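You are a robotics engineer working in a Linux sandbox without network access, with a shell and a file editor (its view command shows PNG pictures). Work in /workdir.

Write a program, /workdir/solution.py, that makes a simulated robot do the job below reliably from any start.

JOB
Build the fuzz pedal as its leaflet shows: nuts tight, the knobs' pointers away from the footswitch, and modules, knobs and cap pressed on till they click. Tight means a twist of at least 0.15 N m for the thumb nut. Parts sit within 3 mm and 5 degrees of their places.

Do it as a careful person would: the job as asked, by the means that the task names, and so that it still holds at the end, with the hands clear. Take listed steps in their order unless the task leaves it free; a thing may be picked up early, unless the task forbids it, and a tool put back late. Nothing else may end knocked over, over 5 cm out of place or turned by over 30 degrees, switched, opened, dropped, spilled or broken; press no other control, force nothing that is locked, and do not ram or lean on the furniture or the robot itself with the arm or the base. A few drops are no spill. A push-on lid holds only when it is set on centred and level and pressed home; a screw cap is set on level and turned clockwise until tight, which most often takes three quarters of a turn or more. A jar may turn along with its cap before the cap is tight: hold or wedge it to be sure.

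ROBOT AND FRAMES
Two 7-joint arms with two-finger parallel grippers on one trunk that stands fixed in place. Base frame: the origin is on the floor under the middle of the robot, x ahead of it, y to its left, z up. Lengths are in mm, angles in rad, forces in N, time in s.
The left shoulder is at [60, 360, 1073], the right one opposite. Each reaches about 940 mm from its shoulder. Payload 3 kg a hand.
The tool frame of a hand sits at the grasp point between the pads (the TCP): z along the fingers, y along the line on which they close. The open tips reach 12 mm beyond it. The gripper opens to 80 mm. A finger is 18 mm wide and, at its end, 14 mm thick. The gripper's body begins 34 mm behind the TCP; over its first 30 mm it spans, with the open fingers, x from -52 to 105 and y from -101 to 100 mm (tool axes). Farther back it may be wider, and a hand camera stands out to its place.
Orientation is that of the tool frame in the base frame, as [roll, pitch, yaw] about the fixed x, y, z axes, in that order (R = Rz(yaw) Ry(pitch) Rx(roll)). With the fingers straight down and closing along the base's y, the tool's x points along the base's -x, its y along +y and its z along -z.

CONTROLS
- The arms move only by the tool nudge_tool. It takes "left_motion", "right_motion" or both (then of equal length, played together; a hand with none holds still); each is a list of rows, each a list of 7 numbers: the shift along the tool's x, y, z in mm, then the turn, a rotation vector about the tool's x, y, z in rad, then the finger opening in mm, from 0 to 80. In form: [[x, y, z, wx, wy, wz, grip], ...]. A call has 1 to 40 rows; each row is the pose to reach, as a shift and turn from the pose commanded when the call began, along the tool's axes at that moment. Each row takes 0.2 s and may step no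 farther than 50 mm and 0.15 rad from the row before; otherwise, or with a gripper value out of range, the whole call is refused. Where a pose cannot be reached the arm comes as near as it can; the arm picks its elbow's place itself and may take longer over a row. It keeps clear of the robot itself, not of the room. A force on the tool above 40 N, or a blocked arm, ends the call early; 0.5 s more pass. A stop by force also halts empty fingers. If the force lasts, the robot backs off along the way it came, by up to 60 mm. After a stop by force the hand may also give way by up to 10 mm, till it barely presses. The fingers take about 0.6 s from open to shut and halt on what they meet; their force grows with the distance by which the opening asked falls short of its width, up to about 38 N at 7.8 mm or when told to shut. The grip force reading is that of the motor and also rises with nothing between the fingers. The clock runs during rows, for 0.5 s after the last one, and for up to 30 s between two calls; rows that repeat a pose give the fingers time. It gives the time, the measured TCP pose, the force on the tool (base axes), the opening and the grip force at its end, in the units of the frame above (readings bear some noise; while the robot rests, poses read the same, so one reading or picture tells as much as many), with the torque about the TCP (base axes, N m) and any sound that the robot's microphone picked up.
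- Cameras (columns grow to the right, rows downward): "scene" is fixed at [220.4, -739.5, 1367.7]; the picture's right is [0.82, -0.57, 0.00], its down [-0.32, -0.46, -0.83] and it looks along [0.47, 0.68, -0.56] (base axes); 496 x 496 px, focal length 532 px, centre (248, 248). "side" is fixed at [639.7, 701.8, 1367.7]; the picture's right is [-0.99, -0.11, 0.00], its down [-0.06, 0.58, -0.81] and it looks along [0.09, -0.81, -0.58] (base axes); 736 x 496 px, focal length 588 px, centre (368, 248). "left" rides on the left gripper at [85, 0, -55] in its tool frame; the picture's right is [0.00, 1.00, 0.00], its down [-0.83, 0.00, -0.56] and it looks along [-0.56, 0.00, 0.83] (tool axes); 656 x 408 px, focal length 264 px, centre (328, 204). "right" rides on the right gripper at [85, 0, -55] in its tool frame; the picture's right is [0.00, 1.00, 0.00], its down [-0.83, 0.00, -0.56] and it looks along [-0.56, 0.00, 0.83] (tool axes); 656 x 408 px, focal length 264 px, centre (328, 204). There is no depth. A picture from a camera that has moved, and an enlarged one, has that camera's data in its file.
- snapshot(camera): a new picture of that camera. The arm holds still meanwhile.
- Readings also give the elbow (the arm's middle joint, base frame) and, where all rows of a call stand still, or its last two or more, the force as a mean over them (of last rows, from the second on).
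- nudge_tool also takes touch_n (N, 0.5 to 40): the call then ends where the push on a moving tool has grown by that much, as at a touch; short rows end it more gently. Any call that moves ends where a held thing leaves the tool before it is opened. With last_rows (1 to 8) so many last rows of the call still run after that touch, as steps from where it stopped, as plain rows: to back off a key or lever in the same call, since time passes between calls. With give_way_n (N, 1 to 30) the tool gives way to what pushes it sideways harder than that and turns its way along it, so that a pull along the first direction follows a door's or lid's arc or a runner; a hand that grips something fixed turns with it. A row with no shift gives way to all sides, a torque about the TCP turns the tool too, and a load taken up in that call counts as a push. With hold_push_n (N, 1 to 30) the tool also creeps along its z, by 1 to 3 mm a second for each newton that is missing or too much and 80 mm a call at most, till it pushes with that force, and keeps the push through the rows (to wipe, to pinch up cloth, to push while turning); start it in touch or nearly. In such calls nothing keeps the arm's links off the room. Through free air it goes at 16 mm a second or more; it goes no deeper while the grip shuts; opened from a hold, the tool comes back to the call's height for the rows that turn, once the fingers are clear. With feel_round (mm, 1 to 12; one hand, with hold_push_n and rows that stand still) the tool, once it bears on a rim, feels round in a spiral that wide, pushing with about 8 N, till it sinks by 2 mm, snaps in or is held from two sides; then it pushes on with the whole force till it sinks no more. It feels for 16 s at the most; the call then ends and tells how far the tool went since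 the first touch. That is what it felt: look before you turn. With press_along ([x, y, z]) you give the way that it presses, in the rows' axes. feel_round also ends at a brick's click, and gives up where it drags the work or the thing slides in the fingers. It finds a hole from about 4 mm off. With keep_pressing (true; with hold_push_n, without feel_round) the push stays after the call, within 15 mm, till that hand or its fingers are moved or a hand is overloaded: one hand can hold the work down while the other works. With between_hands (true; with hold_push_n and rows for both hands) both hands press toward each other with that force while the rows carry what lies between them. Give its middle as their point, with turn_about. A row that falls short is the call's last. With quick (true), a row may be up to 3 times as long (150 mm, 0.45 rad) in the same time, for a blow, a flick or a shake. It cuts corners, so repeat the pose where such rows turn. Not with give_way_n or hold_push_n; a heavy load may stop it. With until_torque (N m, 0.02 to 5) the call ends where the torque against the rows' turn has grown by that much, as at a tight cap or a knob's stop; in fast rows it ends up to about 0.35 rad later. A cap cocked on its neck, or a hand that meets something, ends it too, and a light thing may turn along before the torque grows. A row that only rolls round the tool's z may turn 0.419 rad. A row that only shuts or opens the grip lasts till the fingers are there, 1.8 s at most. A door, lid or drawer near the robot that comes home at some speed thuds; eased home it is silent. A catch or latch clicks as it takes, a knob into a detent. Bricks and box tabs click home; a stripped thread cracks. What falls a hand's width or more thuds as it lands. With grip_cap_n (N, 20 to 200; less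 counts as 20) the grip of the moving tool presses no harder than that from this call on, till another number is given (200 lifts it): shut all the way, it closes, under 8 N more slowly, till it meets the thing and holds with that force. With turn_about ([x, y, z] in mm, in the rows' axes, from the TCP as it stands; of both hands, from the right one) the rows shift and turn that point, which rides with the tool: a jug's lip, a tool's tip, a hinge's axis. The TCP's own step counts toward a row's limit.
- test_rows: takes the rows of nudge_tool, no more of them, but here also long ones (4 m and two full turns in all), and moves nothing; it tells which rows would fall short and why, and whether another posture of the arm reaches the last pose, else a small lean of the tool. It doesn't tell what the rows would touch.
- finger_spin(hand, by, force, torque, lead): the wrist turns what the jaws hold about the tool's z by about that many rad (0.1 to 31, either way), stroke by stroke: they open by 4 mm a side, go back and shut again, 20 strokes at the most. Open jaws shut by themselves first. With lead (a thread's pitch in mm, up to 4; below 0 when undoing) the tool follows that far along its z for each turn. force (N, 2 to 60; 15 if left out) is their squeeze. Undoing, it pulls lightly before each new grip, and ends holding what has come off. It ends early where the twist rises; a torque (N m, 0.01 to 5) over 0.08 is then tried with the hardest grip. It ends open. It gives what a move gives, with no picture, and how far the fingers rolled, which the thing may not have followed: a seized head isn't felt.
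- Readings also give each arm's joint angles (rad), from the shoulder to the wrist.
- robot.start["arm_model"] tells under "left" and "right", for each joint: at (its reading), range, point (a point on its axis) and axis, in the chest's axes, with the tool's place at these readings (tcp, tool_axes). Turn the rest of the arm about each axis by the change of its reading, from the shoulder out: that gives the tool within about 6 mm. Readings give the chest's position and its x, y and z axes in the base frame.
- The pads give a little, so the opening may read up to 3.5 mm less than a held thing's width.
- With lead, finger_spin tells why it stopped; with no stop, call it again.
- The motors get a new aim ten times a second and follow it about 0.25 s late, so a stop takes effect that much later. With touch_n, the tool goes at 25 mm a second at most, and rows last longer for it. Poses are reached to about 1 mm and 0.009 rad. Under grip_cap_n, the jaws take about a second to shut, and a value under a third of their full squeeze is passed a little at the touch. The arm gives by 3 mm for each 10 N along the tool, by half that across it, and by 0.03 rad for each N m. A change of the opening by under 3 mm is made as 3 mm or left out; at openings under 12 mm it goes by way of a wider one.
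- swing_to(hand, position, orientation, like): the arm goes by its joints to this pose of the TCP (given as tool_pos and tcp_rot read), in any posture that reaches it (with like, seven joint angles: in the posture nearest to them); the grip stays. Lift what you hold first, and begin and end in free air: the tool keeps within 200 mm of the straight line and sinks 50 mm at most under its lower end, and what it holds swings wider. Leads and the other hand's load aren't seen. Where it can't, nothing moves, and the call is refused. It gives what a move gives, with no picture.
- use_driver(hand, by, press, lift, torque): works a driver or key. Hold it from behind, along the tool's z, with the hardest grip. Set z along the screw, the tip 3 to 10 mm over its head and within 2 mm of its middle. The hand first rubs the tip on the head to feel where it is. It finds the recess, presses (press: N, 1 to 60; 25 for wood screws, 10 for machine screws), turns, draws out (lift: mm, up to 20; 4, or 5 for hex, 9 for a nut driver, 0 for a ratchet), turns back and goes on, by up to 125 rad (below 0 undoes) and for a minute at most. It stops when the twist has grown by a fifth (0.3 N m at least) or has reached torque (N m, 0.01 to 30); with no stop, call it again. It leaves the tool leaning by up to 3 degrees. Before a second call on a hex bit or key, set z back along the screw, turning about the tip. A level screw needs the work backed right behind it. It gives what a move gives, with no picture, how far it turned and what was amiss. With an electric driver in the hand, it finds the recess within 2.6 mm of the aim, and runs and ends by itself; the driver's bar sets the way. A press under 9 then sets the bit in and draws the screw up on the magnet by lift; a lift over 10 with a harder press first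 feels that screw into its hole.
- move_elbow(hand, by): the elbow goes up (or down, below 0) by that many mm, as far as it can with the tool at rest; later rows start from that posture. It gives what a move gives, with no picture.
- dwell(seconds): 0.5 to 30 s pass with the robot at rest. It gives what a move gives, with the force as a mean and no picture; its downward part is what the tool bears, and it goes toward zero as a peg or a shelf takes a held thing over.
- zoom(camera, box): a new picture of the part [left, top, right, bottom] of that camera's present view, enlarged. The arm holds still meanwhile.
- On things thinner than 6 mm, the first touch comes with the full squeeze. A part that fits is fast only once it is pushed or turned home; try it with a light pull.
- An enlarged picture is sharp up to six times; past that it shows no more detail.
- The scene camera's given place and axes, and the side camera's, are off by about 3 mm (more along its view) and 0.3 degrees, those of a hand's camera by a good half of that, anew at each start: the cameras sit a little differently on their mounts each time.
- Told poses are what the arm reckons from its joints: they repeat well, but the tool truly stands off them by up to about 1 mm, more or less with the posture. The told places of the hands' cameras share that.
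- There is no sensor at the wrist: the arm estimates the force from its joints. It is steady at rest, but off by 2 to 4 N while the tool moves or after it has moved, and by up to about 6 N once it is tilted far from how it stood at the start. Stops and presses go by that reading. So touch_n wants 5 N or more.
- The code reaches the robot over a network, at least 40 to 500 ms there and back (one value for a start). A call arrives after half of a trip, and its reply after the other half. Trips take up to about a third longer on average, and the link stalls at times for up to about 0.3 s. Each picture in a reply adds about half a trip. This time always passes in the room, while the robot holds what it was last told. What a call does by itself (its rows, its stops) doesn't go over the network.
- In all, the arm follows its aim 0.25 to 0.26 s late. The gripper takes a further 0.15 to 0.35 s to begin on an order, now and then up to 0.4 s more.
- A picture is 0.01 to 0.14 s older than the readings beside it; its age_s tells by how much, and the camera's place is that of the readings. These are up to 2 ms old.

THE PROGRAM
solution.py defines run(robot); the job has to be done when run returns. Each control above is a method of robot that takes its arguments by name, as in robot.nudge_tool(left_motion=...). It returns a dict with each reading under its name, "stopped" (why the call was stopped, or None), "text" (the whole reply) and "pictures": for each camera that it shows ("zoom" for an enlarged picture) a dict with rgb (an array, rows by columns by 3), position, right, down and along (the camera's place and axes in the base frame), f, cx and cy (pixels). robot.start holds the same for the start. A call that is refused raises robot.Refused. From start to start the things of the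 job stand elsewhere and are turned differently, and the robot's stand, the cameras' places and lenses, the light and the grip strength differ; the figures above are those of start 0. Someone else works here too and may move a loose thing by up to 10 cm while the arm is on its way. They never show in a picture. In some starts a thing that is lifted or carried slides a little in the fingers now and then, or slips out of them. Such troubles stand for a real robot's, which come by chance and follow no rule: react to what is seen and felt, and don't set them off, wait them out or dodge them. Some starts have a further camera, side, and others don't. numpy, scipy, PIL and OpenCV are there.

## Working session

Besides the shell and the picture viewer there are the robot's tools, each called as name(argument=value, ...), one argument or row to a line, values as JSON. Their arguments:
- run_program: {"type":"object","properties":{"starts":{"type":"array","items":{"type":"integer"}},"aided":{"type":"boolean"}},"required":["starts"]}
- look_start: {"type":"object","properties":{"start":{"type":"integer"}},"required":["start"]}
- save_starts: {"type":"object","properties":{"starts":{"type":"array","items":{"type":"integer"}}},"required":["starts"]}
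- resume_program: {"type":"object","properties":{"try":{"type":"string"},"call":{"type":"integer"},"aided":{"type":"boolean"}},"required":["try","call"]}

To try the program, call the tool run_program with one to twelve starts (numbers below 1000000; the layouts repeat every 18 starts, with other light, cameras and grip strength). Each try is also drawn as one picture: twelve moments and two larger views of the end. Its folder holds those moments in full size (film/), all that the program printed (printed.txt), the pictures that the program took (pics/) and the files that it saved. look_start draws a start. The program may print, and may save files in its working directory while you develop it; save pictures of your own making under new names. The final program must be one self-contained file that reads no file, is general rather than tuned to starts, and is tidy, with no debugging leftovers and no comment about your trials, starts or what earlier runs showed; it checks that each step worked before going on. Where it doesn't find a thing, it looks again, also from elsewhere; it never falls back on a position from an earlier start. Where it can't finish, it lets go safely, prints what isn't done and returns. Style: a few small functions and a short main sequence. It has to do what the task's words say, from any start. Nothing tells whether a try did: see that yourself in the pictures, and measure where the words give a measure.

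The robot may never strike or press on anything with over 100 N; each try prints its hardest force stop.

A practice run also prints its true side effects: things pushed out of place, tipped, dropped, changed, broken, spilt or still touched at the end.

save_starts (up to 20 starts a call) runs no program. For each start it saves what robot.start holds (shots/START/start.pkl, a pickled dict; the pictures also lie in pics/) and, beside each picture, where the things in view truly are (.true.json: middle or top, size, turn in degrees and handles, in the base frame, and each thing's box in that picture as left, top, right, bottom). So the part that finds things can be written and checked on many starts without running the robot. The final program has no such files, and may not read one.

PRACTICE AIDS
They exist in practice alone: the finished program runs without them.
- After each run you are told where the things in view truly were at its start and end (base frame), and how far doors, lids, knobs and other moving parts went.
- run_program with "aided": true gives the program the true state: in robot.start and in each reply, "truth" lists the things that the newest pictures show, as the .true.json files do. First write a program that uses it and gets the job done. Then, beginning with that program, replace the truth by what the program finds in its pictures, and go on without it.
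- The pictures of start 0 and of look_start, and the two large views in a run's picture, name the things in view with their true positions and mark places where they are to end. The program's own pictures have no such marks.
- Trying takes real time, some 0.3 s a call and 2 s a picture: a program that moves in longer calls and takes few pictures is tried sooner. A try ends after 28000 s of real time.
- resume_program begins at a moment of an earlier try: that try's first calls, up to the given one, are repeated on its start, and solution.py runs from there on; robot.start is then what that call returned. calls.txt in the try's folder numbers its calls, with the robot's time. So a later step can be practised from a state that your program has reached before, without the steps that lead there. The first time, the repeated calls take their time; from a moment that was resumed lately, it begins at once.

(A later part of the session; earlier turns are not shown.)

```bash
cd /workdir; ls; wc -l src/*; for s in 66 75 61 63 72 74; do echo "== $s"; grep -E "work|TWIST|TROUBLE" runs/059_start$s/log.txt | cut -c1-260; done
```

```text
__pycache__
build.sh
collect.py
cp
dev.py
dims.pkl
dims.py
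dims2.py
exp_invert.py
fing.pkl
fing.py
fing2.py
fitdev.py
hooks.py
lg.sh
lib.py
limit.txt
mk_looks.py
mont.py
o1.txt
o2.txt
pics
reach.pkl
runs
shots
solution.py
solution_042.py
solution_050.py
src
src_bak1
src_bak2
src_bak3
src_bak4
src_bak5
start0
t_bench.py
t_cal.py
t_cal2.py
t_fits.py
t_knob.py
t_loc.py
t_mot.py
t_plan.py
t_reach.py
t_rest.py
t_rsurvey.py
t_survey.py
t_track.py
tri.py
v
  202 src/a_geom.py
  191 src/b_parts.py
  195 src/c_view.py
  254 src/d_arm.py
  140 src/e_find.py
  193 src/f_plan.py
  188 src/g_bench.py
  225 src/h_job.py
 1588 total
== 66
[153 332s] TROUBLE the left hand did not get where it was to go attempt>mount>put_in>insert>travel>rise>go>required
[193 433s]   work 2 d 0.0 t 0.00 q 0.49>0.50 [704.7  31.3 779.7] F [-1.4  0.1  2.9] T 0.02 15.0 STOPtool went since the first touch: [0.6, -2.8, -5.4] | stopped 
[270 602s]   work 2 d 0.0 t 0.00 q -0.59>-0.58 [702.6 -10.1 781.5] F [-1.6 -0.8  0.4] T 0.25 15.0 STOPool went since the first touch: [0.1, 2.0, -5.8] | stopped i 
[370 808s]   work 16 d 0.2 t 1.96 q -0.88>0.93 [691.7  70.8 812.7] F [-2.   1.7  2.3] T 0.08 22.6  (-92.0, 359.0, 802.0)
[371 812s]   work 14 d -0.2 t -4.19 q 0.93>-2.96 [691.4  71.2 813.4] F [-1.3 -0.2 -0.6] T -0.04 33.4  (-92.0, 359.0, 802.0)
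[372 819s]   work 16 d 0.5 t 4.04 q -2.96>0.78 [691.4  71.1 811.9] F [-2.6 -1.1  0. ] T -0.18 23.8  (-92.0, 129.0, 802.0)
[373 823s]   work 14 d -0.5 t -3.67 q 0.78>-2.60 [691.9  71.  813.6] F [-1.4  0.1 -1.7] T -0.31 32.8  (-92.0, 129.0, 802.0)
[374 827s]   work 16 d 0.5 t 3.68 q -2.60>-1.05 [691.6  71.2 813. ] F [-1.5  0.1 -0.3] T -0.07 22.1 STOP row 9 (right hand): the torque grew by the amount asked (-92.0, 33.0, 801.0)
[375 828s]   work 1 d 5.0 t 0.00 q -1.05>-1.05 [691.6  71.3 812.8] F [-4.3 -2.2  7. ] T -0.05 22.1  (-92.0, 33.0, 801.0)
[376 829s]   work 2 d 0.0 t 0.07 q -1.05>-0.98 [691.7  71.3 812.8] F [-5.7 -2.9  9.9] T -0.09 22.1  (-92.0, 28.0, 801.0)
[377 830s]   work 2 d 0.0 t 0.07 q -0.98>-0.92 [691.7  71.3 812.8] F [-5.5 -3.5  8.8] T 0.14 22.1  (-92.0, 25.0, 801.0)
[378 832s]   work 2 d 0.0 t 0.07 q -0.92>-0.85 [691.7  71.3 812.8] F [-6.4 -1.9  9.7] T 0.04 22.1  (-92.0, 21.0, 801.0)
[379 833s]   work 2 d 0.0 t 0.07 q -0.85>-0.79 [691.7  71.3 812.8] F [-5.1 -3.9  8.9] T -0.2 22.1  (-92.0, 16.0, 801.0)
[380 834s]   work 2 d 0.0 t 0.07 q -0.79>-0.72 [691.8  71.4 812.8] F [-5.9 -3.3  8.7] T -0.05 22.1  (-92.0, 12.0, 801.0)
[381 836s]   work 1 d -4.8 t 0.00 q -0.72>-0.72 [691.8  71.4 813. ] F [-2.9 -1.   2.8] T -0.06 22.1  (-92.0, 12.0, 801.0)
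[381 836s]   TWIST -0.08 False
[382 840s]   work 14 d 0.8 t -2.62 q -0.72>-3.16 [691.9  70.7 810.9] F [-1.6 -1.7 -0.4] T -0.14 33.1  (-92.0, 12.0, 801.0)
[383 845s]   work 16 d 0.5 t 4.24 q -3.16>0.78 [692.8  71.1 810.6] F [ 0.2  1.1 -0.5] T -0.14 23.7  (-92.0, 131.0, 801.0)
[384 849s]   work 14 d -1.1 t -3.67 q 0.78>-2.62 [692.6  71.1 811.5] F [-1.6 -0.8  0. ] T -0.12 32.6  (-92.0, 131.0, 801.0)
[385 854s]   work 16 d 0.5 t 3.69 q -2.62>0.81 [692.5  71.3 811.8] F [0.8 4.1 0.7] T -0.04 22.2  (-92.0, 279.0, 800.0)
[386 858s]   work 14 d 0.6 t -4.19 q 0.81>-3.08 [691.9  70.8 811.2] F [-1.7 -2.2 -0.2] T -0.07 33.3  (-92.0, 279.0, 800.0)
[387 863s]   work 16 d 0.5 t 4.16 q -3.08>0.77 [692.6  71.1 810.6] F [1.  0.1 0.3] T 0.01 23.7  (-92.0, 42.0, 800.0)
[388 867s]   work 14 d -0.1 t -3.67 q 0.77>-2.62 [691.5  71.  811. ] F [-1.9 -0.9 -0.9] T -0.19 33.8  (-92.0, 41.0, 800.0)
[389 872s]   work 16 d 0.5 t 3.70 q -2.62>0.02 [691.9  71.4 810.9] F [-1.4 -1.3  1.9] T -0.04 22.2 STOP row 12 (right hand): the torque grew by the amount asked (-92.0, 238.0, 799.0)
[390 873s]   work 1 d 5.0 t 0.00 q 0.02>0.02 [691.9  71.5 810.8] F [-5.1 -3.8 10.3] T -0.08 22.2  (-92.0, 238.0, 799.0)
[391 874s]   work 2 d 0.0 t 0.07 q 0.02>0.09 [691.9  71.5 810.8] F [-6.3 -4.2  9.8] T -0.1 22.2  (-92.0, 234.0, 799.0)
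[392 876s]   work 2 d 0.0 t 0.07 q 0.09>0.15 [691.9  71.5 810.8] F [-5.5 -2.7  7. ] T -0.08 22.2  (-92.0, 230.0, 799.0)
[393 877s]   work 2 d 0.0 t 0.07 q 0.15>0.21 [692.   71.5 810.8] F [-4.8 -1.8 10.7] T 0.02 22.2  (-92.0, 226.0, 799.0)
[394 878s]   work 2 d 0.0 t 0.07 q 0.21>0.28 [692.   71.5 810.9] F [-5.6 -1.8  9.7] T -0.03 22.2  (-92.0, 222.0, 799.0)
[395 880s]   work 2 d 0.0 t 0.07 q 0.28>0.34 [692.1  71.5 810.9] F [-3.8 -1.7 10.9] T -0.1 22.2  (-92.0, 218.0, 799.0)
[396 881s]   work 2 d 0.0 t 0.07 q 0.34>0.41 [692.1  71.5 810.9] F [-6.4 -1.4 10.9] T 0.0 22.2  (-92.0, 214.0, 799.0)
[397 882s]   work 2 d 0.0 t 0.07 q 0.41>0.47 [692.2  71.5 810.8] F [-6.6 -1.5 11.2] T -0.01 22.2  (-92.0, 210.0, 799.0)
[398 884s]   work 2 d 0.0 t 0.07 q 0.47>0.54 [692.2  71.5 810.8] F [-6.5 -1.6  9.8] T -0.12 22.2  (-92.0, 205.0, 799.0)
[399 885s]   work 2 d 0.0 t 0.07 q 0.54>0.61 [692.3  71.5 810.8] F [-5.3 -1.9  9.5] T -0.08 22.2  (-92.0, 201.0, 799.0)
[400 886s]   work 1 d -4.9 t 0.00 q 0.61>0.61 [692.3  71.5 811. ] F [-1.9  0.7  1.6] T -0.09 22.2  (-92.0, 201.0, 799.0)
[400 886s]   TWIST -0.11 False
[401 890s]   work 14 d 0.7 t -3.67 q 0.61>-2.80 [692.8  70.5 810.3] F [-0.5 -0.8 -0.9] T -0.08 33.3  (-92.0, 201.0, 799.0)
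[402 896s]   work 16 d 0.5 t 3.87 q -2.80>0.79 [691.8  71.7 808.6] F [-1.9  0.8  0.7] T 0.09 23.8  (-92.0, 339.0, 799.0)
[403 901s]   work 14 d -1.3 t -3.67 q 0.79>-2.59 [691.9  71.5 810.6] F [-1.7  1.1  0.1] T -0.06 32.8  (-92.0, 339.0, 799.0)
[404 906s]   work 16 d 0.5 t 3.67 q -2.59>0.81 [692.   71.7 810.2] F [-3.  -1.1  0.8] T -0.25 23.5  (-92.0, 130.0, 798.0)
[405 910s]   work 14 d 0.8 t -4.19 q 0.81>-3.09 [691.2  71.9 808.4] F [-1.6 -0.3 -0.5] T -0.09 33.4  (-92.0, 130.0, 798.0)
[406 915s]   work 16 d 0.5 t 4.17 q -3.09>0.79 [691.7  72.2 808.2] F [-1.5  2.5  0.9] T -0.14 23.8  (-91.0, 249.0, 798.0)
[407 919s]   work 14 d -0.7 t -3.67 q 0.79>-2.62 [691.4  71.9 809.7] F [-3.5 -0.2  0.8] T -0.11 32.8  (-91.0, 249.0, 798.0)
[408 923s]   work 16 d 0.5 t 3.70 q -2.62>0.59 [692.9  71.5 809.1] F [-2.   2.1  1.4] T 0.1 22.1 STOP row 15 (right hand): the torque grew by the amount asked (-89.0, 63.0, 797.0)
[409 925s]   work 1 d 5.0 t 0.00 q 0.59>0.59 [692.9  71.6 808.8] F [-4.4  0.1  8.6] T 0.2 22.1  (-89.0, 63.0, 797.0)
[410 926s]   work 2 d 0.0 t 0.07 q 0.59>0.64 [693.5  71.6 808.9] F [-5.1 -3.   7.4] T 0.41 22.2  (-89.0, 62.0, 797.0)
[411 927s]   work 2 d 0.0 t 0.07 q 0.64>0.71 [694.3  71.6 808.7] F [-5.4 -1.7  8.4] T 0.48 22.6  (-89.0, 61.0, 797.0)
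[412 928s]   work 2 d 0.0 t 0.07 q 0.71>0.78 [694.7  71.6 809. ] F [-3.5 -2.8  9.3] T 0.27 23.0  (-89.0, 60.0, 797.0)
[413 930s]   work 1 d -4.9 t 0.00 q 0.78>0.78 [694.6  71.5 809.3] F [3.  0.8 0.4] T 0.15 23.0  (-89.0, 60.0, 797.0)
[413 930s]   TWIST -0.1 True
[457 1026s]   work 16 d 0.2 t 1.20 q 1.45>2.55 [691.7 -48.8 813.6] F [0.6 3.2 0.4] T 0.11 22.4  (-89.0, 192.0, 802.0)
[458 1030s]   work 14 d -0.2 t -4.19 q 2.55>-1.30 [691.8 -49.2 813.8] F [-1.1 -1.7 -2.7] T 0.11 33.4  (-89.0, 192.0, 802.0)
[459 1035s]   work 16 d 0.5 t 3.95 q -1.30>2.31 [692.3 -49.2 813.2] F [-1.3  0.5 -0.3] T 0.21 23.7  (-90.0, 329.0, 802.0)
[460 1039s]   work 14 d -0.1 t -3.67 q 2.31>-1.05 [691.6 -49.3 813.2] F [-1.5 -0.8 -0.7] T 0.13 33.6  (-90.0, 328.0, 802.0)
[461 1044s]   work 16 d 0.5 t 3.70 q -1.05>2.35 [692.  -49.2 813.5] F [-3.  -1.  -1.2] T 0.06 22.4  (-90.0, 114.0, 801.0)
[462 1048s]   work 14 d 0.6 t -3.67 q 2.35>-1.01 [691.8 -49.7 812.3] F [ 0.5  0.2 -1.5] T 0.1 33.4  (-90.0, 114.0, 801.0)
[463 1053s]   work 16 d 0.5 t 3.66 q -1.01>2.35 [692.7 -49.4 811.9] F [ 1.6 -0.6  0. ] T 0.17 23.7  (-90.0, 263.0, 801.0)
[464 1057s]   work 14 d -0.5 t -3.67 q 2.35>-1.02 [692.  -50.  812.9] F [ 0.  -1.1 -2.7] T -0.01 32.6  (-90.0, 263.0, 801.0)
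[465 1061s]   work 16 d 0.5 t 3.67 q -1.02>0.48 [692.1 -49.7 812.1] F [-0.3 -2.2  0.1] T 0.07 23.8 STOP row 8 (left hand): the torque grew by the amount asked (-90.0, 170.0, 800.0)
[466 1062s]   work 1 d 5.0 t 0.00 q 0.48>0.48 [692.1 -49.8 811.9] F [-3.8  0.2  8. ] T 0.06 23.8  (-90.0, 170.0, 800.0)
[467 1063s]   work 2 d 0.0 t 0.07 q 0.48>0.55 [692.1 -49.8 811.9] F [-4.2  3.   9.2] T 0.16 23.8  (-90.0, 165.0, 800.0)
[468 1064s]   work 2 d 0.0 t 0.07 q 0.55>0.61 [692.2 -49.8 811.9] F [-4.7  2.5  9.3] T 0.13 23.8  (-90.0, 162.0, 800.0)
[469 1066s]   work 2 d 0.0 t 0.07 q 0.61>0.68 [692.2 -49.8 811.9] F [-4.8  2.   8.1] T 0.25 23.8  (-90.0, 158.0, 800.0)
[470 1067s]   work 2 d 0.0 t 0.07 q 0.68>0.74 [692.2 -49.9 811.9] F [-4.6  3.1  7.9] T 0.22 23.8  (-90.0, 154.0, 800.0)
[471 1068s]   work 2 d 0.0 t 0.07 q 0.74>0.80 [692.3 -49.9 811.9] F [-5.7  2.1  9.1] T 0.13 23.8  (-90.0, 150.0, 800.0)
[472 1070s]   work 2 d 0.0 t 0.07 q 0.80>0.87 [692.3 -49.9 811.9] F [-4.9  2.4  9. ] T 0.06 23.8  (-90.0, 146.0, 800.0)
[473 1071s]   work 2 d 0.0 t 0.07 q 0.87>0.93 [692.3 -49.9 811.9] F [-5.5  2.2  8.5] T 0.25 23.8  (-90.0, 142.0, 800.0)
[474 1072s]   work 2 d 0.0 t 0.07 q 0.93>0.99 [692.4 -50.  811.8] F [-5.5  2.5  7.3] T 0.05 23.8  (-90.0, 138.0, 800.0)
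[475 1073s]   work 1 d -4.7 t 0.00 q 0.99>0.99 [692.4 -50.  811.9] F [-2.7  0.6  0.5] T 0.04 23.8  (-90.0, 138.0, 800.0)
[475 1073s]   TWIST 0.08 False
[476 1077s]   work 14 d -0.3 t -2.62 q 0.99>-1.41 [692.1 -50.3 812.1] F [ 0.3  0.8 -0.6] T 0.26 32.8  (-90.0, 138.0, 800.0)
[477 1082s]   work 16 d 0.5 t 4.06 q -1.41>2.32 [691.4 -49.9 810.9] F [-3.8 -0.8 -0.5] T 0.17 23.7  (-90.0, 265.0, 800.0)
[478 1086s]   work 14 d -0.8 t -3.67 q 2.32>-1.05 [692.6 -49.6 811.8] F [-0.4 -0.6 -2.6] T 0.07 32.6  (-90.0, 265.0, 800.0)
[479 1090s]   work 16 d 0.5 t 3.70 q -1.05>2.35 [691.5 -50.2 811.3] F [-3.2 -1.4 -0.8] T 0.27 23.7  (-90.0, 54.0, 799.0)
[480 1094s]   work 14 d 0.0 t -3.67 q 2.35>-1.02 [692.6 -49.4 811.1] F [-1.7 -1.  -0.6] T 0.1 32.6  (-90.0, 54.0, 799.0)
[481 1099s]   work 16 d 0.5 t 3.66 q -1.02>2.34 [691.6 -50.1 810.3] F [-2.4 -3.  -0.3] T 0.19 22.4  (-90.0, 204.0, 799.0)
[482 1103s]   work 14 d -0.5 t -3.67 q 2.34>-1.02 [692.4 -49.9 811.7] F [-0.6 -0.5 -0.4] T -0.01 33.4  (-90.0, 204.0, 799.0)
[483 1107s]   work 16 d 0.5 t 3.67 q -1.02>0.00 [692.4 -50.4 811.5] F [-0.4 -1.  -0.6] T 0.22 23.5 STOP row 7 (left hand): the torque grew by the amount asked (-90.0, 139.0, 799.0)
[484 1108s]   work 1 d 5.0 t 0.00 q 0.00>0.00 [692.4 -50.5 811.3] F [-3.9  2.   7.4] T 0.24 23.5  (-90.0, 139.0, 799.0)
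[485 1109s]   work 2 d 0.0 t 0.07 q 0.00>0.07 [692.4 -50.5 811.3] F [-4.1  1.5  9.1] T 0.07 23.5  (-90.0, 135.0, 799.0)
[486 1110s]   work 2 d 0.0 t 0.07 q 0.07>0.13 [692.4 -50.5 811.3] F [-3.9  1.2  6.8] T 0.25 23.5  (-90.0, 131.0, 799.0)
[487 1112s]   work 2 d 0.0 t 0.07 q 0.13>0.20 [692.5 -50.6 811.3] F [-3.   0.   7.8] T 0.21 23.5  (-90.0, 127.0, 799.0)
[488 1113s]   work 2 d 0.0 t 0.07 q 0.20>0.26 [692.5 -50.6 811.3] F [-3.5  1.1  7.9] T 0.12 23.5  (-90.0, 123.0, 799.0)
[489 1114s]   work 2 d 0.0 t 0.07 q 0.26>0.33 [692.5 -50.6 811.3] F [-3.9  2.6  7.7] T 0.02 23.5  (-90.0, 119.0, 798.0)
[490 1115s]   work 1 d -4.8 t 0.00 q 0.33>0.33 [692.5 -50.6 811.5] F [-1.   0.8  1.7] T 0.04 23.5  (-90.0, 119.0, 799.0)
[490 1115s]   TWIST 0.09 False
[491 1119s]   work 14 d 0.8 t -2.09 q 0.33>-1.60 [692.2 -50.8 810.1] F [ 0.3 -0.3 -2.2] T -0.02 33.4  (-90.0, 119.0, 799.0)
[492 1124s]   work 16 d 0.5 t 4.25 q -1.60>0.53 [692.5 -50.5 809.6] F [-1.3 -0.5  0. ] T 0.03 23.7 STOP row 10 (left hand): the torque grew by the amount asked (-90.0, 347.0, 798.0)
[493 1125s]   work 1 d 5.0 t 0.00 q 0.53>0.53 [692.4 -50.6 809.6] F [-4.8  1.4  7.5] T 0.02 23.7  (-90.0, 346.0, 798.0)
[494 1126s]   work 2 d 0.0 t 0.07 q 0.53>0.59 [692.4 -50.6 809.6] F [-5.   1.4  7.3] T 0.22 23.7  (-90.0, 343.0, 798.0)
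[495 1127s]   work 2 d 0.0 t 0.07 q 0.59>0.66 [692.5 -50.6 809.6] F [-4.6  2.6  7.1] T 0.3 23.7  (-90.0, 339.0, 798.0)
[496 1128s]   work 2 d 0.0 t 0.07 q 0.66>0.72 [692.5 -50.6 809.6] F [-4.1  2.2  7.8] T 0.17 23.7  (-90.0, 335.0, 798.0)
[497 1130s]   work 2 d 0.0 t 0.07 q 0.72>0.79 [692.6 -50.6 809.6] F [-3.8  1.8  8.5] T 0.04 23.7  (-90.0, 331.0, 798.0)
[498 1131s]   work 2 d 0.0 t 0.07 q 0.79>0.85 [692.6 -50.7 809.6] F [-3.6  2.1  7.2] T 0.04 23.7  (-90.0, 327.0, 798.0)
[499 1132s]   work 1 d -5.0 t 0.00 q 0.85>0.85 [692.6 -50.7 809.7] F [ 0.1 -0.7 -1.3] T 0.03 23.7  (-90.0, 327.0, 798.0)
[499 1132s]   TWIST 0.08 False
[500 1136s]   work 14 d -0.7 t -2.62 q 0.85>-1.55 [692.3 -50.7 810.1] F [ 0.  -1.  -0.8] T 0.04 32.6  (-90.0, 327.0, 798.0)
[501 1143s]   work 16 d 0.5 t 4.20 q -1.55>2.31 [692.4 -50.8 809.5] F [-2.1 -0.5  0.2] T 0.2 23.8  (-90.0, 85.0, 798.0)
[502 1147s]   work 14 d -0.4 t -3.67 q 2.31>-1.08 [692.9 -50.5 810.2] F [-0.5  0.5 -2.8] T 0.11 32.8  (-90.0, 85.0, 798.0)
[503 1151s]   work 16 d 0.5 t 3.72 q -1.08>2.35 [692.7 -50.8 808.2] F [-1.3 -1.7 -0.1] T 0.09 22.4 STOP row 16 (left hand): the torque grew by the amount asked (-90.0, 246.0, 797.0)
[504 1152s]   work 1 d 5.0 t 0.00 q 2.35>2.35 [692.7 -50.9 807.8] F [-6.5  2.6  8.8] T 0.21 22.4  (-90.0, 246.0, 797.0)
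[505 1154s]   work 2 d 0.0 t 0.07 q 2.35>2.40 [692.8 -50.9 807.8] F [-4.7  2.2  9.2] T 0.35 22.4  (-90.0, 244.0, 797.0)
[506 1155s]   work 2 d 0.0 t 0.07 q 2.40>2.47 [692.9 -51.  807.7] F [-3.4  3.9  8.3] T 0.47 22.6  (-90.0, 240.0, 797.0)
[507 1156s]   work 2 d 0.0 t 0.07 q 2.47>2.53 [693.  -51.1 807.7] F [-6.5  3.5  9. ] T 0.32 22.6  (-90.0, 237.0, 797.0)
[508 1157s]   work 1 d -4.5 t 0.00 q 2.53>2.54 [693.  -51.1 808.1] F [-1.9 -1.  -0.5] T 0.12 22.6  (-90.0, 237.0, 797.0)
[508 1157s]   TWIST 0.08 True
[545 1239s] TROUBLE the knob is not where it was attempt>mount>put_in>fetch>take>approach>look
== 75
[99 179s]   work 2 d 0.0 t 0.00 q -0.31>-0.32 [658.9  40.  776.5] F [0.9 1.3 0.4] T 0.16 25.7 STOPool went since the first touch: [-1.7, 0.8, -8.1] | stopped  
[223 373s] TROUBLE the left hand did not get where it was to go attempt>mount>put_in>insert>travel>go>required
[359 617s]   work 16 d 0.2 t 1.27 q -0.20>1.01 [687.5  65.5 812.3] F [-0.1 -0.3  0.5] T 0.34 22.2  (-89.0, 206.0, 802.0)
[360 620s]   work 14 d -0.1 t -4.19 q 1.01>-2.89 [687.9  65.5 812.7] F [0.5 1.3 0.1] T 0.04 33.5  (-89.0, 206.0, 802.0)
[361 623s]   work 16 d 0.5 t 3.97 q -2.89>-2.09 [687.9  65.3 812.4] F [-0.1 -1.1  0.8] T 0.21 23.8 STOP row 6 (right hand): the torque grew by the amount asked (-90.0, 159.0, 802.0)
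[362 624s]   work 1 d 5.0 t 0.00 q -2.09>-2.09 [687.9  65.4 812.2] F [-2.8 -3.3  8.3] T 0.2 23.8  (-90.0, 159.0, 802.0)
[363 624s]   work 2 d 0.0 t 0.07 q -2.09>-2.02 [687.9  65.3 812.1] F [-3.3 -3.   8.3] T 0.23 23.8  (-90.0, 155.0, 802.0)
[364 626s]   work 2 d 0.0 t 0.07 q -2.02>-1.96 [688.2  65.2 812.1] F [-3.5 -2.7  8.7] T 0.18 23.8  (-90.0, 151.0, 802.0)
[365 626s]   work 2 d 0.0 t 0.07 q -1.96>-1.90 [688.2  65.2 812.1] F [-4.2 -4.3 10. ] T 0.17 23.8  (-90.0, 147.0, 802.0)
[366 627s]   work 1 d -4.7 t 0.00 q -1.90>-1.89 [688.2  65.2 812.2] F [-1.2 -2.2  3. ] T 0.17 23.8  (-90.0, 147.0, 802.0)
[366 627s]   TWIST 0.2 False
[367 631s]   work 14 d -0.1 t -1.05 q -1.89>-2.86 [688.4  64.7 812. ] F [0.8 1.2 0.2] T 0.29 32.8  (-90.0, 147.0, 802.0)
[368 635s]   work 16 d 0.5 t 3.94 q -2.86>0.79 [687.7  65.1 811.7] F [0.4 0.8 0.8] T 0.14 23.8  (-90.0, 280.0, 801.0)
< truncated lines 183-439 >
...d 0.5 t 4.15 q -3.07>0.75 [691.6  57.3 810.4] F [3.1 0.9 0.3] T -0.12 23.8  (-90.0, 16.0, 800.0)
[297 612s]   work 14 d -0.0 t -3.67 q 0.75>-2.62 [691.   56.6 810.4] F [-0.1 -0.5 -0.4] T -0.12 32.8  (-90.0, 16.0, 800.0)
[298 616s]   work 16 d 0.5 t 3.70 q -2.62>0.79 [691.5  57.1 809.3] F [0.8 3.2 1.1] T -0.12 22.4  (-90.0, 179.0, 799.0)
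[299 620s]   work 14 d -0.7 t -3.67 q 0.79>-2.61 [690.7  57.5 811. ] F [ 0.5 -0.9  0.9] T -0.15 33.5  (-90.0, 179.0, 799.0)
[300 624s]   work 16 d 0.5 t 3.68 q -2.61>0.80 [691.2  57.1 809.4] F [-1.6 -2.   1.7] T -0.07 23.7  (-90.0, 327.0, 798.0)
[301 628s]   work 14 d -0.1 t -4.19 q 0.80>-3.06 [691.3  56.2 810. ] F [ 1.  -0.3  0.2] T -0.09 32.8  (-90.0, 327.0, 799.0)
[302 633s]   work 16 d 0.5 t 4.14 q -3.06>0.74 [691.4  57.3 809.1] F [1.1 1.2 1.1] T -0.1 22.4  (-90.0, 90.0, 798.0)
[303 636s]   work 14 d 0.0 t -3.67 q 0.74>-2.63 [690.9  57.1 809.3] F [-0.4 -0.9  0.8] T -0.01 33.5  (-90.0, 90.0, 798.0)
[304 641s]   work 16 d 0.5 t 3.71 q -2.63>0.80 [690.9  57.5 808.4] F [-1.1 -0.2  0.4] T -0.01 23.7  (-90.0, 236.0, 797.0)
[305 645s]   work 14 d -0.2 t -4.19 q 0.80>-3.07 [690.7  57.7 809.2] F [ 0.9 -0.2  0.3] T -0.09 33.6  (-90.0, 236.0, 798.0)
[306 648s]   work 16 d 0.5 t 4.15 q -3.07>-0.49 [690.9  57.8 808.1] F [-1.9 -1.9  1.6] T -0.15 22.4 STOP row 12 (right hand): the torque grew by the amount asked (-90.0, 76.0, 797.0)
[307 649s]   work 1 d 5.0 t 0.00 q -0.49>-0.49 [691.   58.  807.8] F [-5.2 -2.4 10. ] T -0.06 22.4  (-90.0, 76.0, 797.0)
[308 651s]   work 2 d 0.0 t 0.07 q -0.49>-0.43 [691.2  58.3 807.6] F [-3.5 -2.7  9. ] T 0.24 22.4  (-90.0, 75.0, 797.0)
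[309 652s]   work 2 d 0.0 t 0.07 q -0.43>-0.37 [691.3  58.3 807.6] F [-0.8 -0.2  7.6] T 0.35 22.5  (-90.0, 71.0, 797.0)
[310 653s]   work 2 d 0.0 t 0.07 q -0.37>-0.31 [691.4  58.3 807.6] F [-2.2 -0.4  8.3] T 0.4 22.5  (-90.0, 68.0, 797.0)
[311 654s]   work 1 d -4.5 t 0.00 q -0.31>-0.30 [691.3  58.  807.9] F [2.5 2.8 0.1] T 0.08 22.5  (-90.0, 68.0, 797.0)
[311 654s]   TWIST -0.1 True
[336 696s]   work 16 d 0.1 t 0.90 q 0.18>1.01 [691.6 -64.3 812.4] F [-2.2 -3.2  2.4] T -0.05 23.9  (-90.0, 263.0, 802.0)
[337 700s]   work 14 d -0.1 t -4.19 q 1.01>-2.76 [691.7 -63.8 812.9] F [ 0.6 -1.2  0.8] T -0.23 32.9  (-90.0, 263.0, 802.0)
[338 704s]   work 16 d 0.5 t 3.84 q -2.76>0.68 [690.6 -63.3 811.9] F [-5.6 -1.4  3.1] T -0.08 22.4  (-90.0, 37.0, 801.0)
[339 709s]   work 14 d -0.2 t -3.67 q 0.68>-2.61 [692.4 -63.7 811.9] F [ 0.6 -0.1  0.2] T -0.03 33.5  (-90.0, 37.0, 802.0)
[340 715s]   work 16 d 0.5 t 3.69 q -2.61>0.69 [691.4 -63.5 811.4] F [-2.9 -0.3  3.5] T -0.07 23.7  (-90.0, 185.0, 801.0)
[341 719s]   work 14 d -0.2 t -3.67 q 0.69>-2.59 [692.2 -63.4 812.4] F [-0.1 -1.1  0.4] T -0.11 32.8  (-90.0, 184.0, 801.0)
[342 724s]   work 16 d 0.5 t 3.67 q -2.59>0.70 [691.7 -63.7 811.9] F [ 0.9 -1.1  1.4] T -0.09 23.7  (-90.0, 334.0, 801.0)
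[343 728s]   work 14 d 0.7 t -3.67 q 0.70>-2.59 [691.8 -63.6 810.5] F [0.3 0.1 0.5] T -0.14 32.8  (-90.0, 334.0, 801.0)
[344 732s]   work 16 d 0.5 t 3.66 q -2.59>0.69 [692.1 -63.8 810. ] F [ 0.2 -1.   1. ] T -0.04 22.4  (-90.0, 124.0, 800.0)
[345 736s]   work 14 d -0.8 t -3.67 q 0.69>-2.60 [691.8 -63.3 811.2] F [ 0.5 -0.5  0.4] T -0.12 33.5  (-90.0, 125.0, 800.0)
[346 740s]   work 16 d 0.5 t 3.68 q -2.60>0.70 [692.5 -63.8 810.6] F [-1.1 -0.4  1.7] T -0.08 23.7  (-90.0, 273.0, 800.0)
[347 744s]   work 14 d 0.2 t -3.67 q 0.70>-2.59 [692.2 -64.  810.3] F [ 0.5 -0.3  1.3] T -0.11 32.8  (-90.0, 273.0, 800.0)
[348 749s]   work 16 d 0.5 t 3.66 q -2.59>0.70 [692.5 -64.  809.7] F [-0.1 -1.   2.2] T -0.14 23.7  (-90.0, 64.0, 799.0)
[349 753s]   work 14 d -0.3 t -3.67 q 0.70>-2.60 [692.4 -64.  809.9] F [ 0.9 -0.7 -0.1] T -0.23 32.8  (-90.0, 64.0, 799.0)
[350 759s]   work 16 d 0.5 t 3.67 q -2.60>0.70 [692.5 -63.9 809.4] F [0.7 0.5 2.2] T -0.06 22.4  (-90.0, 214.0, 799.0)
[351 763s]   work 14 d -0.1 t -3.67 q 0.70>-2.59 [692.  -63.2 809.8] F [-0.1 -0.2  1.2] T -0.03 33.5  (-90.0, 214.0, 799.0)
[352 767s]   work 16 d 0.5 t 3.66 q -2.59>0.70 [692.6 -63.9 809.2] F [ 3.2 -0.9  0.6] T -0.06 23.7  (-90.0, 3.0, 798.0)
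[353 771s]   work 14 d 0.1 t -3.67 q 0.70>-2.60 [692.3 -63.4 809.2] F [-0.1 -0.4  1.4] T -0.13 32.8  (-90.0, 3.0, 798.0)
[354 776s]   work 16 d 0.5 t 3.67 q -2.60>0.70 [692.4 -63.7 808.3] F [0.1 0.  1.6] T -0.06 23.7  (-90.0, 154.0, 798.0)
[355 779s]   work 14 d -0.4 t -3.67 q 0.70>-2.58 [691.8 -63.2 809. ] F [-0.7 -0.4  0.5] T -0.12 32.8  (-90.0, 154.0, 798.0)
[356 784s]   work 16 d 0.5 t 3.66 q -2.58>0.69 [692.3 -63.9 808.4] F [ 2.5 -1.5  1.1] T -0.11 22.4  (-90.0, 304.0, 797.0)
[357 788s]   work 14 d 0.1 t -3.67 q 0.69>-2.60 [692.  -63.  808.7] F [-0.3 -0.5  0.9] T -0.14 33.5  (-90.0, 304.0, 797.0)
[358 790s]   work 16 d 0.5 t 3.68 q -2.60>-2.47 [692.6 -63.9 808.4] F [ 1.  -0.2  1.7] T 0.11 23.1 STOP row 4 (right hand): the torque grew by the amount asked (-90.0, 289.0, 797.0)
[359 791s]   work 1 d 5.0 t 0.00 q -2.47>-2.47 [692.4 -64.2 808. ] F [-5.6 -4.2 11.4] T -0.09 23.1  (-90.0, 288.0, 797.0)
[360 792s]   work 2 d 0.0 t 0.07 q -2.47>-2.41 [692.4 -64.3 808. ] F [-3.3 -3.2 10.5] T 0.41 23.1  (-90.0, 285.0, 797.0)
[361 793s]   work 2 d 0.0 t 0.07 q -2.41>-2.35 [692.9 -64.6 808. ] F [-3.9 -3.5 10. ] T 0.37 23.4  (-90.0, 283.0, 797.0)
[362 794s]   work 2 d 0.0 t 0.07 q -2.35>-2.29 [693.2 -64.8 807.9] F [-1.2 -3.5  8.2] T 0.22 23.7  (-90.0, 283.0, 797.0)
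[363 795s]   work 1 d -4.5 t 0.00 q -2.29>-2.28 [692.9 -64.8 808.2] F [ 2.4 -1.4  0.5] T 0.16 23.7  (-91.0, 283.0, 797.0)
[363 795s]   TWIST -0.12 True
[389 839s]   work 2 d 0.0 t 0.00 q 0.65>0.64 [731.5  36.1 808.3] F [ 0.8 -0.7  1.8] T -0.08 17.6 STOPtool went since the first touch: [0.6, -1.2, -10.0] | stoppe 
== 74
[43 101s] TROUBLE the left hand did not get where it was to go attempt>draw_pedal_near>shift_pedal>move_aside>put_down>travel>go>required
[105 254s] TROUBLE the left hand did not get where it was to go attempt>mount>put_in>insert>travel>rise>go>required
[143 351s]   work 2 d 0.0 t 0.00 q -0.39>-0.38 [661.8  38.3 776.8] F [ 1.6 -0.2  1.9] T -0.01 25.5 STOPool went since the first touch: [2.7, 1.9, -7.6] | stopped i 
[194 454s]   work 2 d 0.0 t 0.00 q -0.36>-0.36 [701.8  20.5 782.7] F [ 3.5 -8.5 10.3] T 0.05 14.8  
[344 752s]   work 16 d 0.2 t 1.96 q -0.88>0.92 [691.3  59.6 812.2] F [0.4 0.9 1.2] T -0.07 22.4  (-93.0, 90.0, 802.0)
[345 756s]   work 14 d -0.1 t -4.19 q 0.92>-2.94 [691.3  58.4 812.6] F [-1.4 -1.2 -0.7] T -0.25 33.4  (-93.0, 90.0, 802.0)
[346 762s]   work 16 d 0.5 t 4.02 q -2.94>0.76 [691.8  59.1 811.3] F [ 1.7  3.2 -0.2] T -0.16 22.4  (-93.0, 235.0, 802.0)
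[347 766s]   work 14 d -0.5 t -3.67 q 0.76>-2.62 [692.   58.3 812.7] F [-1.  -0.2  0.3] T -0.17 33.4  (-93.0, 235.0, 802.0)
[348 770s]   work 16 d 0.5 t 3.69 q -2.62>0.79 [691.  59. 812.] F [-1.5 -0.4  0.3] T -0.17 23.9  (-93.0, 23.0, 801.0)
[349 774s]   work 14 d 0.6 t -3.67 q 0.79>-2.58 [692.   58.5 811.2] F [ 1.8 -0.3 -0.2] T -0.26 32.7  (-93.0, 23.0, 801.0)
[350 778s]   work 16 d 0.5 t 3.66 q -2.58>-0.58 [691.6  58.6 811.1] F [-0.4  2.4  0.5] T -0.12 23.6 STOP row 11 (right hand): the torque grew by the amount asked (-93.0, 260.0, 801.0)
[351 780s]   work 1 d 5.0 t 0.00 q -0.58>-0.58 [691.7  58.7 810.9] F [-3.1 -1.6  9.4] T -0.17 23.6  (-93.0, 261.0, 800.0)
[352 781s]   work 2 d 0.0 t 0.07 q -0.58>-0.52 [691.8  58.8 810.8] F [-3.7 -3.   9.9] T -0.15 23.6  (-93.0, 257.0, 800.0)
[353 782s]   work 2 d 0.0 t 0.07 q -0.52>-0.46 [691.8  58.8 810.8] F [-4.6 -3.   9.9] T -0.09 23.6  (-93.0, 253.0, 800.0)
[354 783s]   work 2 d 0.0 t 0.07 q -0.46>-0.39 [691.9  58.9 810.8] F [-5.8 -1.9  8.8] T -0.12 23.6  (-93.0, 250.0, 800.0)
[355 784s]   work 2 d 0.0 t 0.07 q -0.39>-0.33 [692.4  59.6 810.5] F [-1.3 -1.4  7.6] T -0.12 22.4  (-93.0, 257.0, 800.0)
[356 786s]   work 2 d 0.0 t 0.07 q -0.33>-0.26 [692.5  59.6 810.4] F [-2.4 -0.1  6.4] T -0.05 22.4  (-93.0, 253.0, 800.0)
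[357 787s]   work 2 d 0.0 t 0.07 q -0.26>-0.20 [692.5  59.6 810.4] F [-2.5  1.   7.4] T -0.06 22.4  (-93.0, 249.0, 800.0)
[358 788s]   work 2 d 0.0 t 0.07 q -0.20>-0.13 [692.6  59.5 810.3] F [-0.4  0.6  6.9] T -0.15 22.4  (-93.0, 245.0, 800.0)
[359 790s]   work 2 d 0.0 t 0.07 q -0.13>-0.07 [692.6  59.5 810.3] F [-3.5  0.2  8.2] T -0.11 22.4  (-93.0, 241.0, 800.0)
[360 791s]   work 2 d 0.0 t 0.07 q -0.07>-0.01 [692.7  59.4 810.3] F [0.  0.  7.5] T -0.13 22.4  (-93.0, 237.0, 800.0)
[361 792s]   work 2 d 0.0 t 0.07 q -0.01>0.06 [692.7  59.4 810.3] F [-0.2  0.2  6.9] T -0.08 22.4  (-93.0, 233.0, 800.0)
[362 793s]   work 2 d 0.0 t 0.07 q 0.06>0.12 [692.7  59.3 810.2] F [0.1 1.  7.9] T -0.08 22.4  (-93.0, 229.0, 800.0)
[363 795s]   work 2 d 0.0 t 0.07 q 0.12>0.19 [692.7  59.2 810.2] F [4.1 1.3 6. ] T -0.18 22.4  (-93.0, 225.0, 800.0)
[364 796s]   work 2 d 0.0 t 0.07 q 0.19>0.25 [692.7  59.2 810.2] F [1.8 1.6 6.5] T -0.07 22.4  (-93.0, 221.0, 800.0)
[365 797s]   work 2 d 0.0 t 0.07 q 0.25>0.32 [692.8  59.1 810.1] F [-0.3 -0.7  5.8] T -0.11 22.4  (-93.0, 217.0, 800.0)
[366 798s]   work 1 d -4.0 t 0.00 q 0.32>0.32 [692.8  59.1 810.3] F [2.  0.8 1.1] T -0.09 22.4  (-93.0, 217.0, 801.0)
[366 798s]   TWIST -0.23 False
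[367 802s]   work 14 d -0.7 t -3.67 q 0.32>-3.06 [691.7  58.9 809.7] F [ 0.4 -1.2 -0.8] T -0.13 33.4  (-93.0, 217.0, 801.0)
[368 807s]   work 16 d 0.5 t 4.14 q -3.06>0.76 [692.   59.  809.2] F [ 1.1 -0.4  0.6] T -0.09 23.6  (-93.0, 339.0, 800.0)
[369 810s]   work 14 d -1.3 t -3.67 q 0.76>-2.62 [691.1  59.7 811.3] F [ 1.   0.1 -0.1] T -0.08 33.8  (-93.0, 339.0, 800.0)
[370 815s]   work 16 d 0.5 t 3.70 q -2.62>0.79 [692.4  59.2 811.5] F [-1.3 -0.4  1.8] T -0.09 23.6  (-93.0, 128.0, 800.0)
[371 820s]   work 14 d 1.4 t -3.67 q 0.79>-2.59 [691.9  58.8 809.6] F [ 0.4 -0.1 -1.2] T -0.15 33.4  (-93.0, 128.0, 800.0)
[372 824s]   work 16 d 0.5 t 3.67 q -2.59>0.79 [692.   59.3 808.6] F [-0.6 -0.2 -0.2] T -0.14 22.4  (-93.0, 278.0, 799.0)
[373 828s]   work 14 d -1.0 t -3.67 q 0.79>-2.59 [691.8  59.3 809.5] F [-0.2 -0.8 -0.7] T -0.19 33.4  (-93.0, 278.0, 799.0)
[374 834s]   work 16 d 0.5 t 3.66 q -2.59>0.78 [692.2  59.  809.1] F [-0.4  0.   0. ] T -0.14 23.6  (-93.0, 66.0, 799.0)
[375 838s]   work 14 d -0.1 t -3.67 q 0.78>-2.58 [692.3  59.  809. ] F [ 0.  -0.8  0.2] T -0.24 33.4  (-93.0, 66.0, 799.0)
[376 845s]   work 16 d 0.5 t 3.66 q -2.58>0.79 [691.9  59.4 808.5] F [-0.8 -0.6 -0.2] T -0.14 23.6  (-93.0, 217.0, 798.0)
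[377 849s]   work 14 d -0.3 t -3.67 q 0.79>-2.58 [691.9  59.3 809.2] F [-0.5 -0.1 -0.2] T -0.16 32.7  (-93.0, 218.0, 798.0)
[378 854s]   work 16 d 0.5 t 3.66 q -2.58>0.79 [692.5  59.3 808.3] F [-0.8  0.4  2. ] T -0.06 22.4  (-93.0, 8.0, 798.0)
[379 858s]   work 14 d -0.1 t -3.67 q 0.79>-2.59 [692.3  59.2 808.8] F [-0.3 -0.4  0.1] T -0.21 33.4  (-93.0, 8.0, 798.0)
[380 862s]   work 16 d 0.5 t 3.67 q -2.59>0.28 [692.6  59.4 807.8] F [-2.1  1.5  0.4] T 0.04 23.2 STOP row 13 (right hand): the torque grew by the amount asked (-93.0, 183.0, 797.0)
[381 863s]   work 1 d 5.0 t 0.00 q 0.28>0.28 [692.6  59.5 807.5] F [-4.8 -2.   7. ] T 0.05 23.2  (-93.0, 183.0, 797.0)
[382 864s]   work 2 d 0.0 t 0.07 q 0.28>0.34 [692.6  59.6 807.5] F [-4.1 -2.2 10.1] T 0.24 23.2  (-93.0, 180.0, 797.0)
[383 866s]   work 2 d 0.0 t 0.07 q 0.34>0.41 [692.7  59.6 807.5] F [-4.4 -1.4  8.2] T 0.27 23.2  (-93.0, 176.0, 797.0)
[384 867s]   work 2 d 0.0 t 0.07 q 0.41>0.47 [692.9  59.6 807.4] F [-3.5 -1.6  7.8] T 0.33 23.2  (-93.0, 173.0, 797.0)
[385 868s]   work 1 d -4.6 t 0.00 q 0.47>0.47 [692.9  59.6 807.6] F [-1.2 -0.2  1.8] T 0.06 23.2  (-93.0, 173.0, 797.0)
[385 868s]   TWIST -0.19 True
[410 916s]   work 16 d 0.1 t 0.71 q 0.36>1.01 [685.3 -61.4 813.7] F [-0.1  0.2  0.7] T -0.06 22.4  (-94.0, 209.0, 802.0)
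[411 920s]   work 14 d -0.1 t -4.19 q 1.01>-2.73 [685.4 -61.2 813.7] F [-0.9  0.7  1.2] T -0.15 33.4  (-94.0, 209.0, 802.0)
[412 924s]   work 16 d 0.5 t 3.81 q -2.73>0.66 [685.3 -61.4 813.3] F [-1.2 -1.3  0.3] T -0.3 23.6  (-94.0, 351.0, 802.0)
[413 928s]   work 14 d -0.1 t -3.67 q 0.66>-2.60 [685.9 -60.7 813.2] F [-0.6  0.   0.6] T -0.22 33.8  (-94.0, 351.0, 802.0)
[414 933s]   work 16 d 0.5 t 3.68 q -2.60>0.69 [685.8 -61.4 812.8] F [-1.1 -1.   1. ] T -0.19 22.4  (-94.0, 140.0, 801.0)
[415 937s]   work 14 d -0.2 t -3.67 q 0.69>-2.59 [685.7 -61.1 813. ] F [0.2 0.2 0.1] T -0.14 33.4  (-94.0, 140.0, 801.0)
[416 942s]   work 16 d 0.5 t 3.67 q -2.59>0.69 [685.6 -61.1 812.4] F [ 0.3 -0.4  1.3] T -0.15 23.6  (-94.0, 289.0, 801.0)
[417 946s]   work 14 d -0.1 t -3.67 q 0.69>-2.60 [685.1 -61.  812.2] F [-1.1  1.4 -0.5] T -0.18 32.7  (-94.0, 289.0, 801.0)
[418 950s]   work 16 d 0.5 t 3.68 q -2.60>0.69 [686.  -61.5 812.3] F [-0.2  0.3  1.9] T -0.11 23.6  (-94.0, 80.0, 800.0)
[419 954s]   work 14 d 0.2 t -3.67 q 0.69>-2.59 [685.8 -61.5 812.2] F [1.4 0.  0. ] T -0.11 33.4  (-94.0, 80.0, 800.0)
[420 959s]   work 16 d 0.5 t 3.67 q -2.59>0.69 [685.9 -61.6 811.6] F [-2.  -0.1  1.2] T -0.21 22.4  (-94.0, 230.0, 800.0)
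[421 963s]   work 14 d -0.1 t -3.67 q 0.69>-2.58 [685.8 -61.2 811.6] F [-0.3  0.7 -0.8] T -0.21 33.4  (-94.0, 229.0, 800.0)
[422 968s]   work 16 d 0.5 t 3.65 q -2.58>0.68 [686.1 -61.8 811.7] F [ 1.7 -1.5  3.3] T -0.2 23.6  (-94.0, 19.0, 799.0)
[423 972s]   work 14 d 0.4 t -3.67 q 0.68>-2.59 [685.3 -61.6 810.3] F [-0.9 -0.3  0.4] T -0.19 33.4  (-94.0, 19.0, 799.0)
[424 977s]   work 16 d 0.5 t 3.66 q -2.59>0.67 [686.7 -62.2 809.5] F [ 2.3 -1.6  0.7] T -0.18 22.4  (-94.0, 185.0, 799.0)
[425 981s]   work 14 d -1.4 t -3.67 q 0.67>-2.60 [685.3 -61.7 811.7] F [ 0.4  0.  -0.7] T -0.17 33.4  (-94.0, 185.0, 799.0)
[426 987s]   work 16 d 0.5 t 3.67 q -2.60>0.67 [685.9 -61.7 810.9] F [ 1.7 -2.1 -1.3] T -0.19 23.6  (-94.0, 334.0, 798.0)
[427 991s]   work 14 d 0.4 t -3.67 q 0.67>-2.60 [685.7 -61.8 810.9] F [-0.9  0.1  0.3] T -0.3 33.4  (-94.0, 334.0, 798.0)
[428 997s]   work 16 d 0.5 t 3.68 q -2.60>0.69 [685.2 -61.  810.4] F [ 0.  -0.7  1.2] T -0.28 23.6  (-94.0, 124.0, 798.0)
[429 1001s]   work 14 d 0.4 t -3.67 q 0.69>-2.59 [685.9 -61.4 809.8] F [-0.9  0.3 -0.5] T -0.15 33.4  (-94.0, 124.0, 798.0)
[430 1006s]   work 16 d 0.5 t 3.66 q -2.59>0.67 [686.  -61.3 809.6] F [-0.5 -0.5  0.1] T -0.11 22.4  (-94.0, 274.0, 797.0)
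[431 1009s]   work 14 d -0.0 t -3.67 q 0.67>-2.59 [685.5 -60.7 808.9] F [-2.2  0.2  1. ] T -0.32 33.4  (-94.0, 273.0, 798.0)
[432 1012s]   work 16 d 0.5 t 3.67 q -2.59>-2.24 [685.7 -61.3 808.4] F [ 0.3 -0.7 -0.3] T -0.01 22.8 STOP row 5 (right hand): the torque grew by the amount asked (-94.0, 240.0, 797.0)
[433 1013s]   work 1 d 5.0 t 0.00 q -2.24>-2.24 [685.6 -61.5 808.1] F [-3.5 -2.2  8.4] T -0.04 22.4  (-94.0, 240.0, 797.0)
[434 1014s]   work 2 d 0.0 t 0.07 q -2.24>-2.18 [685.6 -61.4 808. ] F [-5.4 -5.9 10.2] T 0.12 22.4  (-94.0, 235.0, 797.0)
[435 1015s]   work 2 d 0.0 t 0.07 q -2.18>-2.12 [685.7 -61.4 808. ] F [-2.5 -2.9  8.9] T 0.13 22.4  (-94.0, 231.0, 797.0)
[436 1016s]   work 2 d 0.0 t 0.07 q -2.12>-2.05 [685.7 -61.4 807.9] F [-3.8 -2.3 10.1] T 0.13 22.4  (-94.0, 227.0, 797.0)
[437 1017s]   work 1 d -4.5 t 0.00 q -2.05>-2.05 [685.7 -61.4 808.2] F [-1.2 -0.9  2. ] T 0.07 22.4  (-94.0, 227.0, 797.0)
[437 1017s]   TWIST -0.19 True
```

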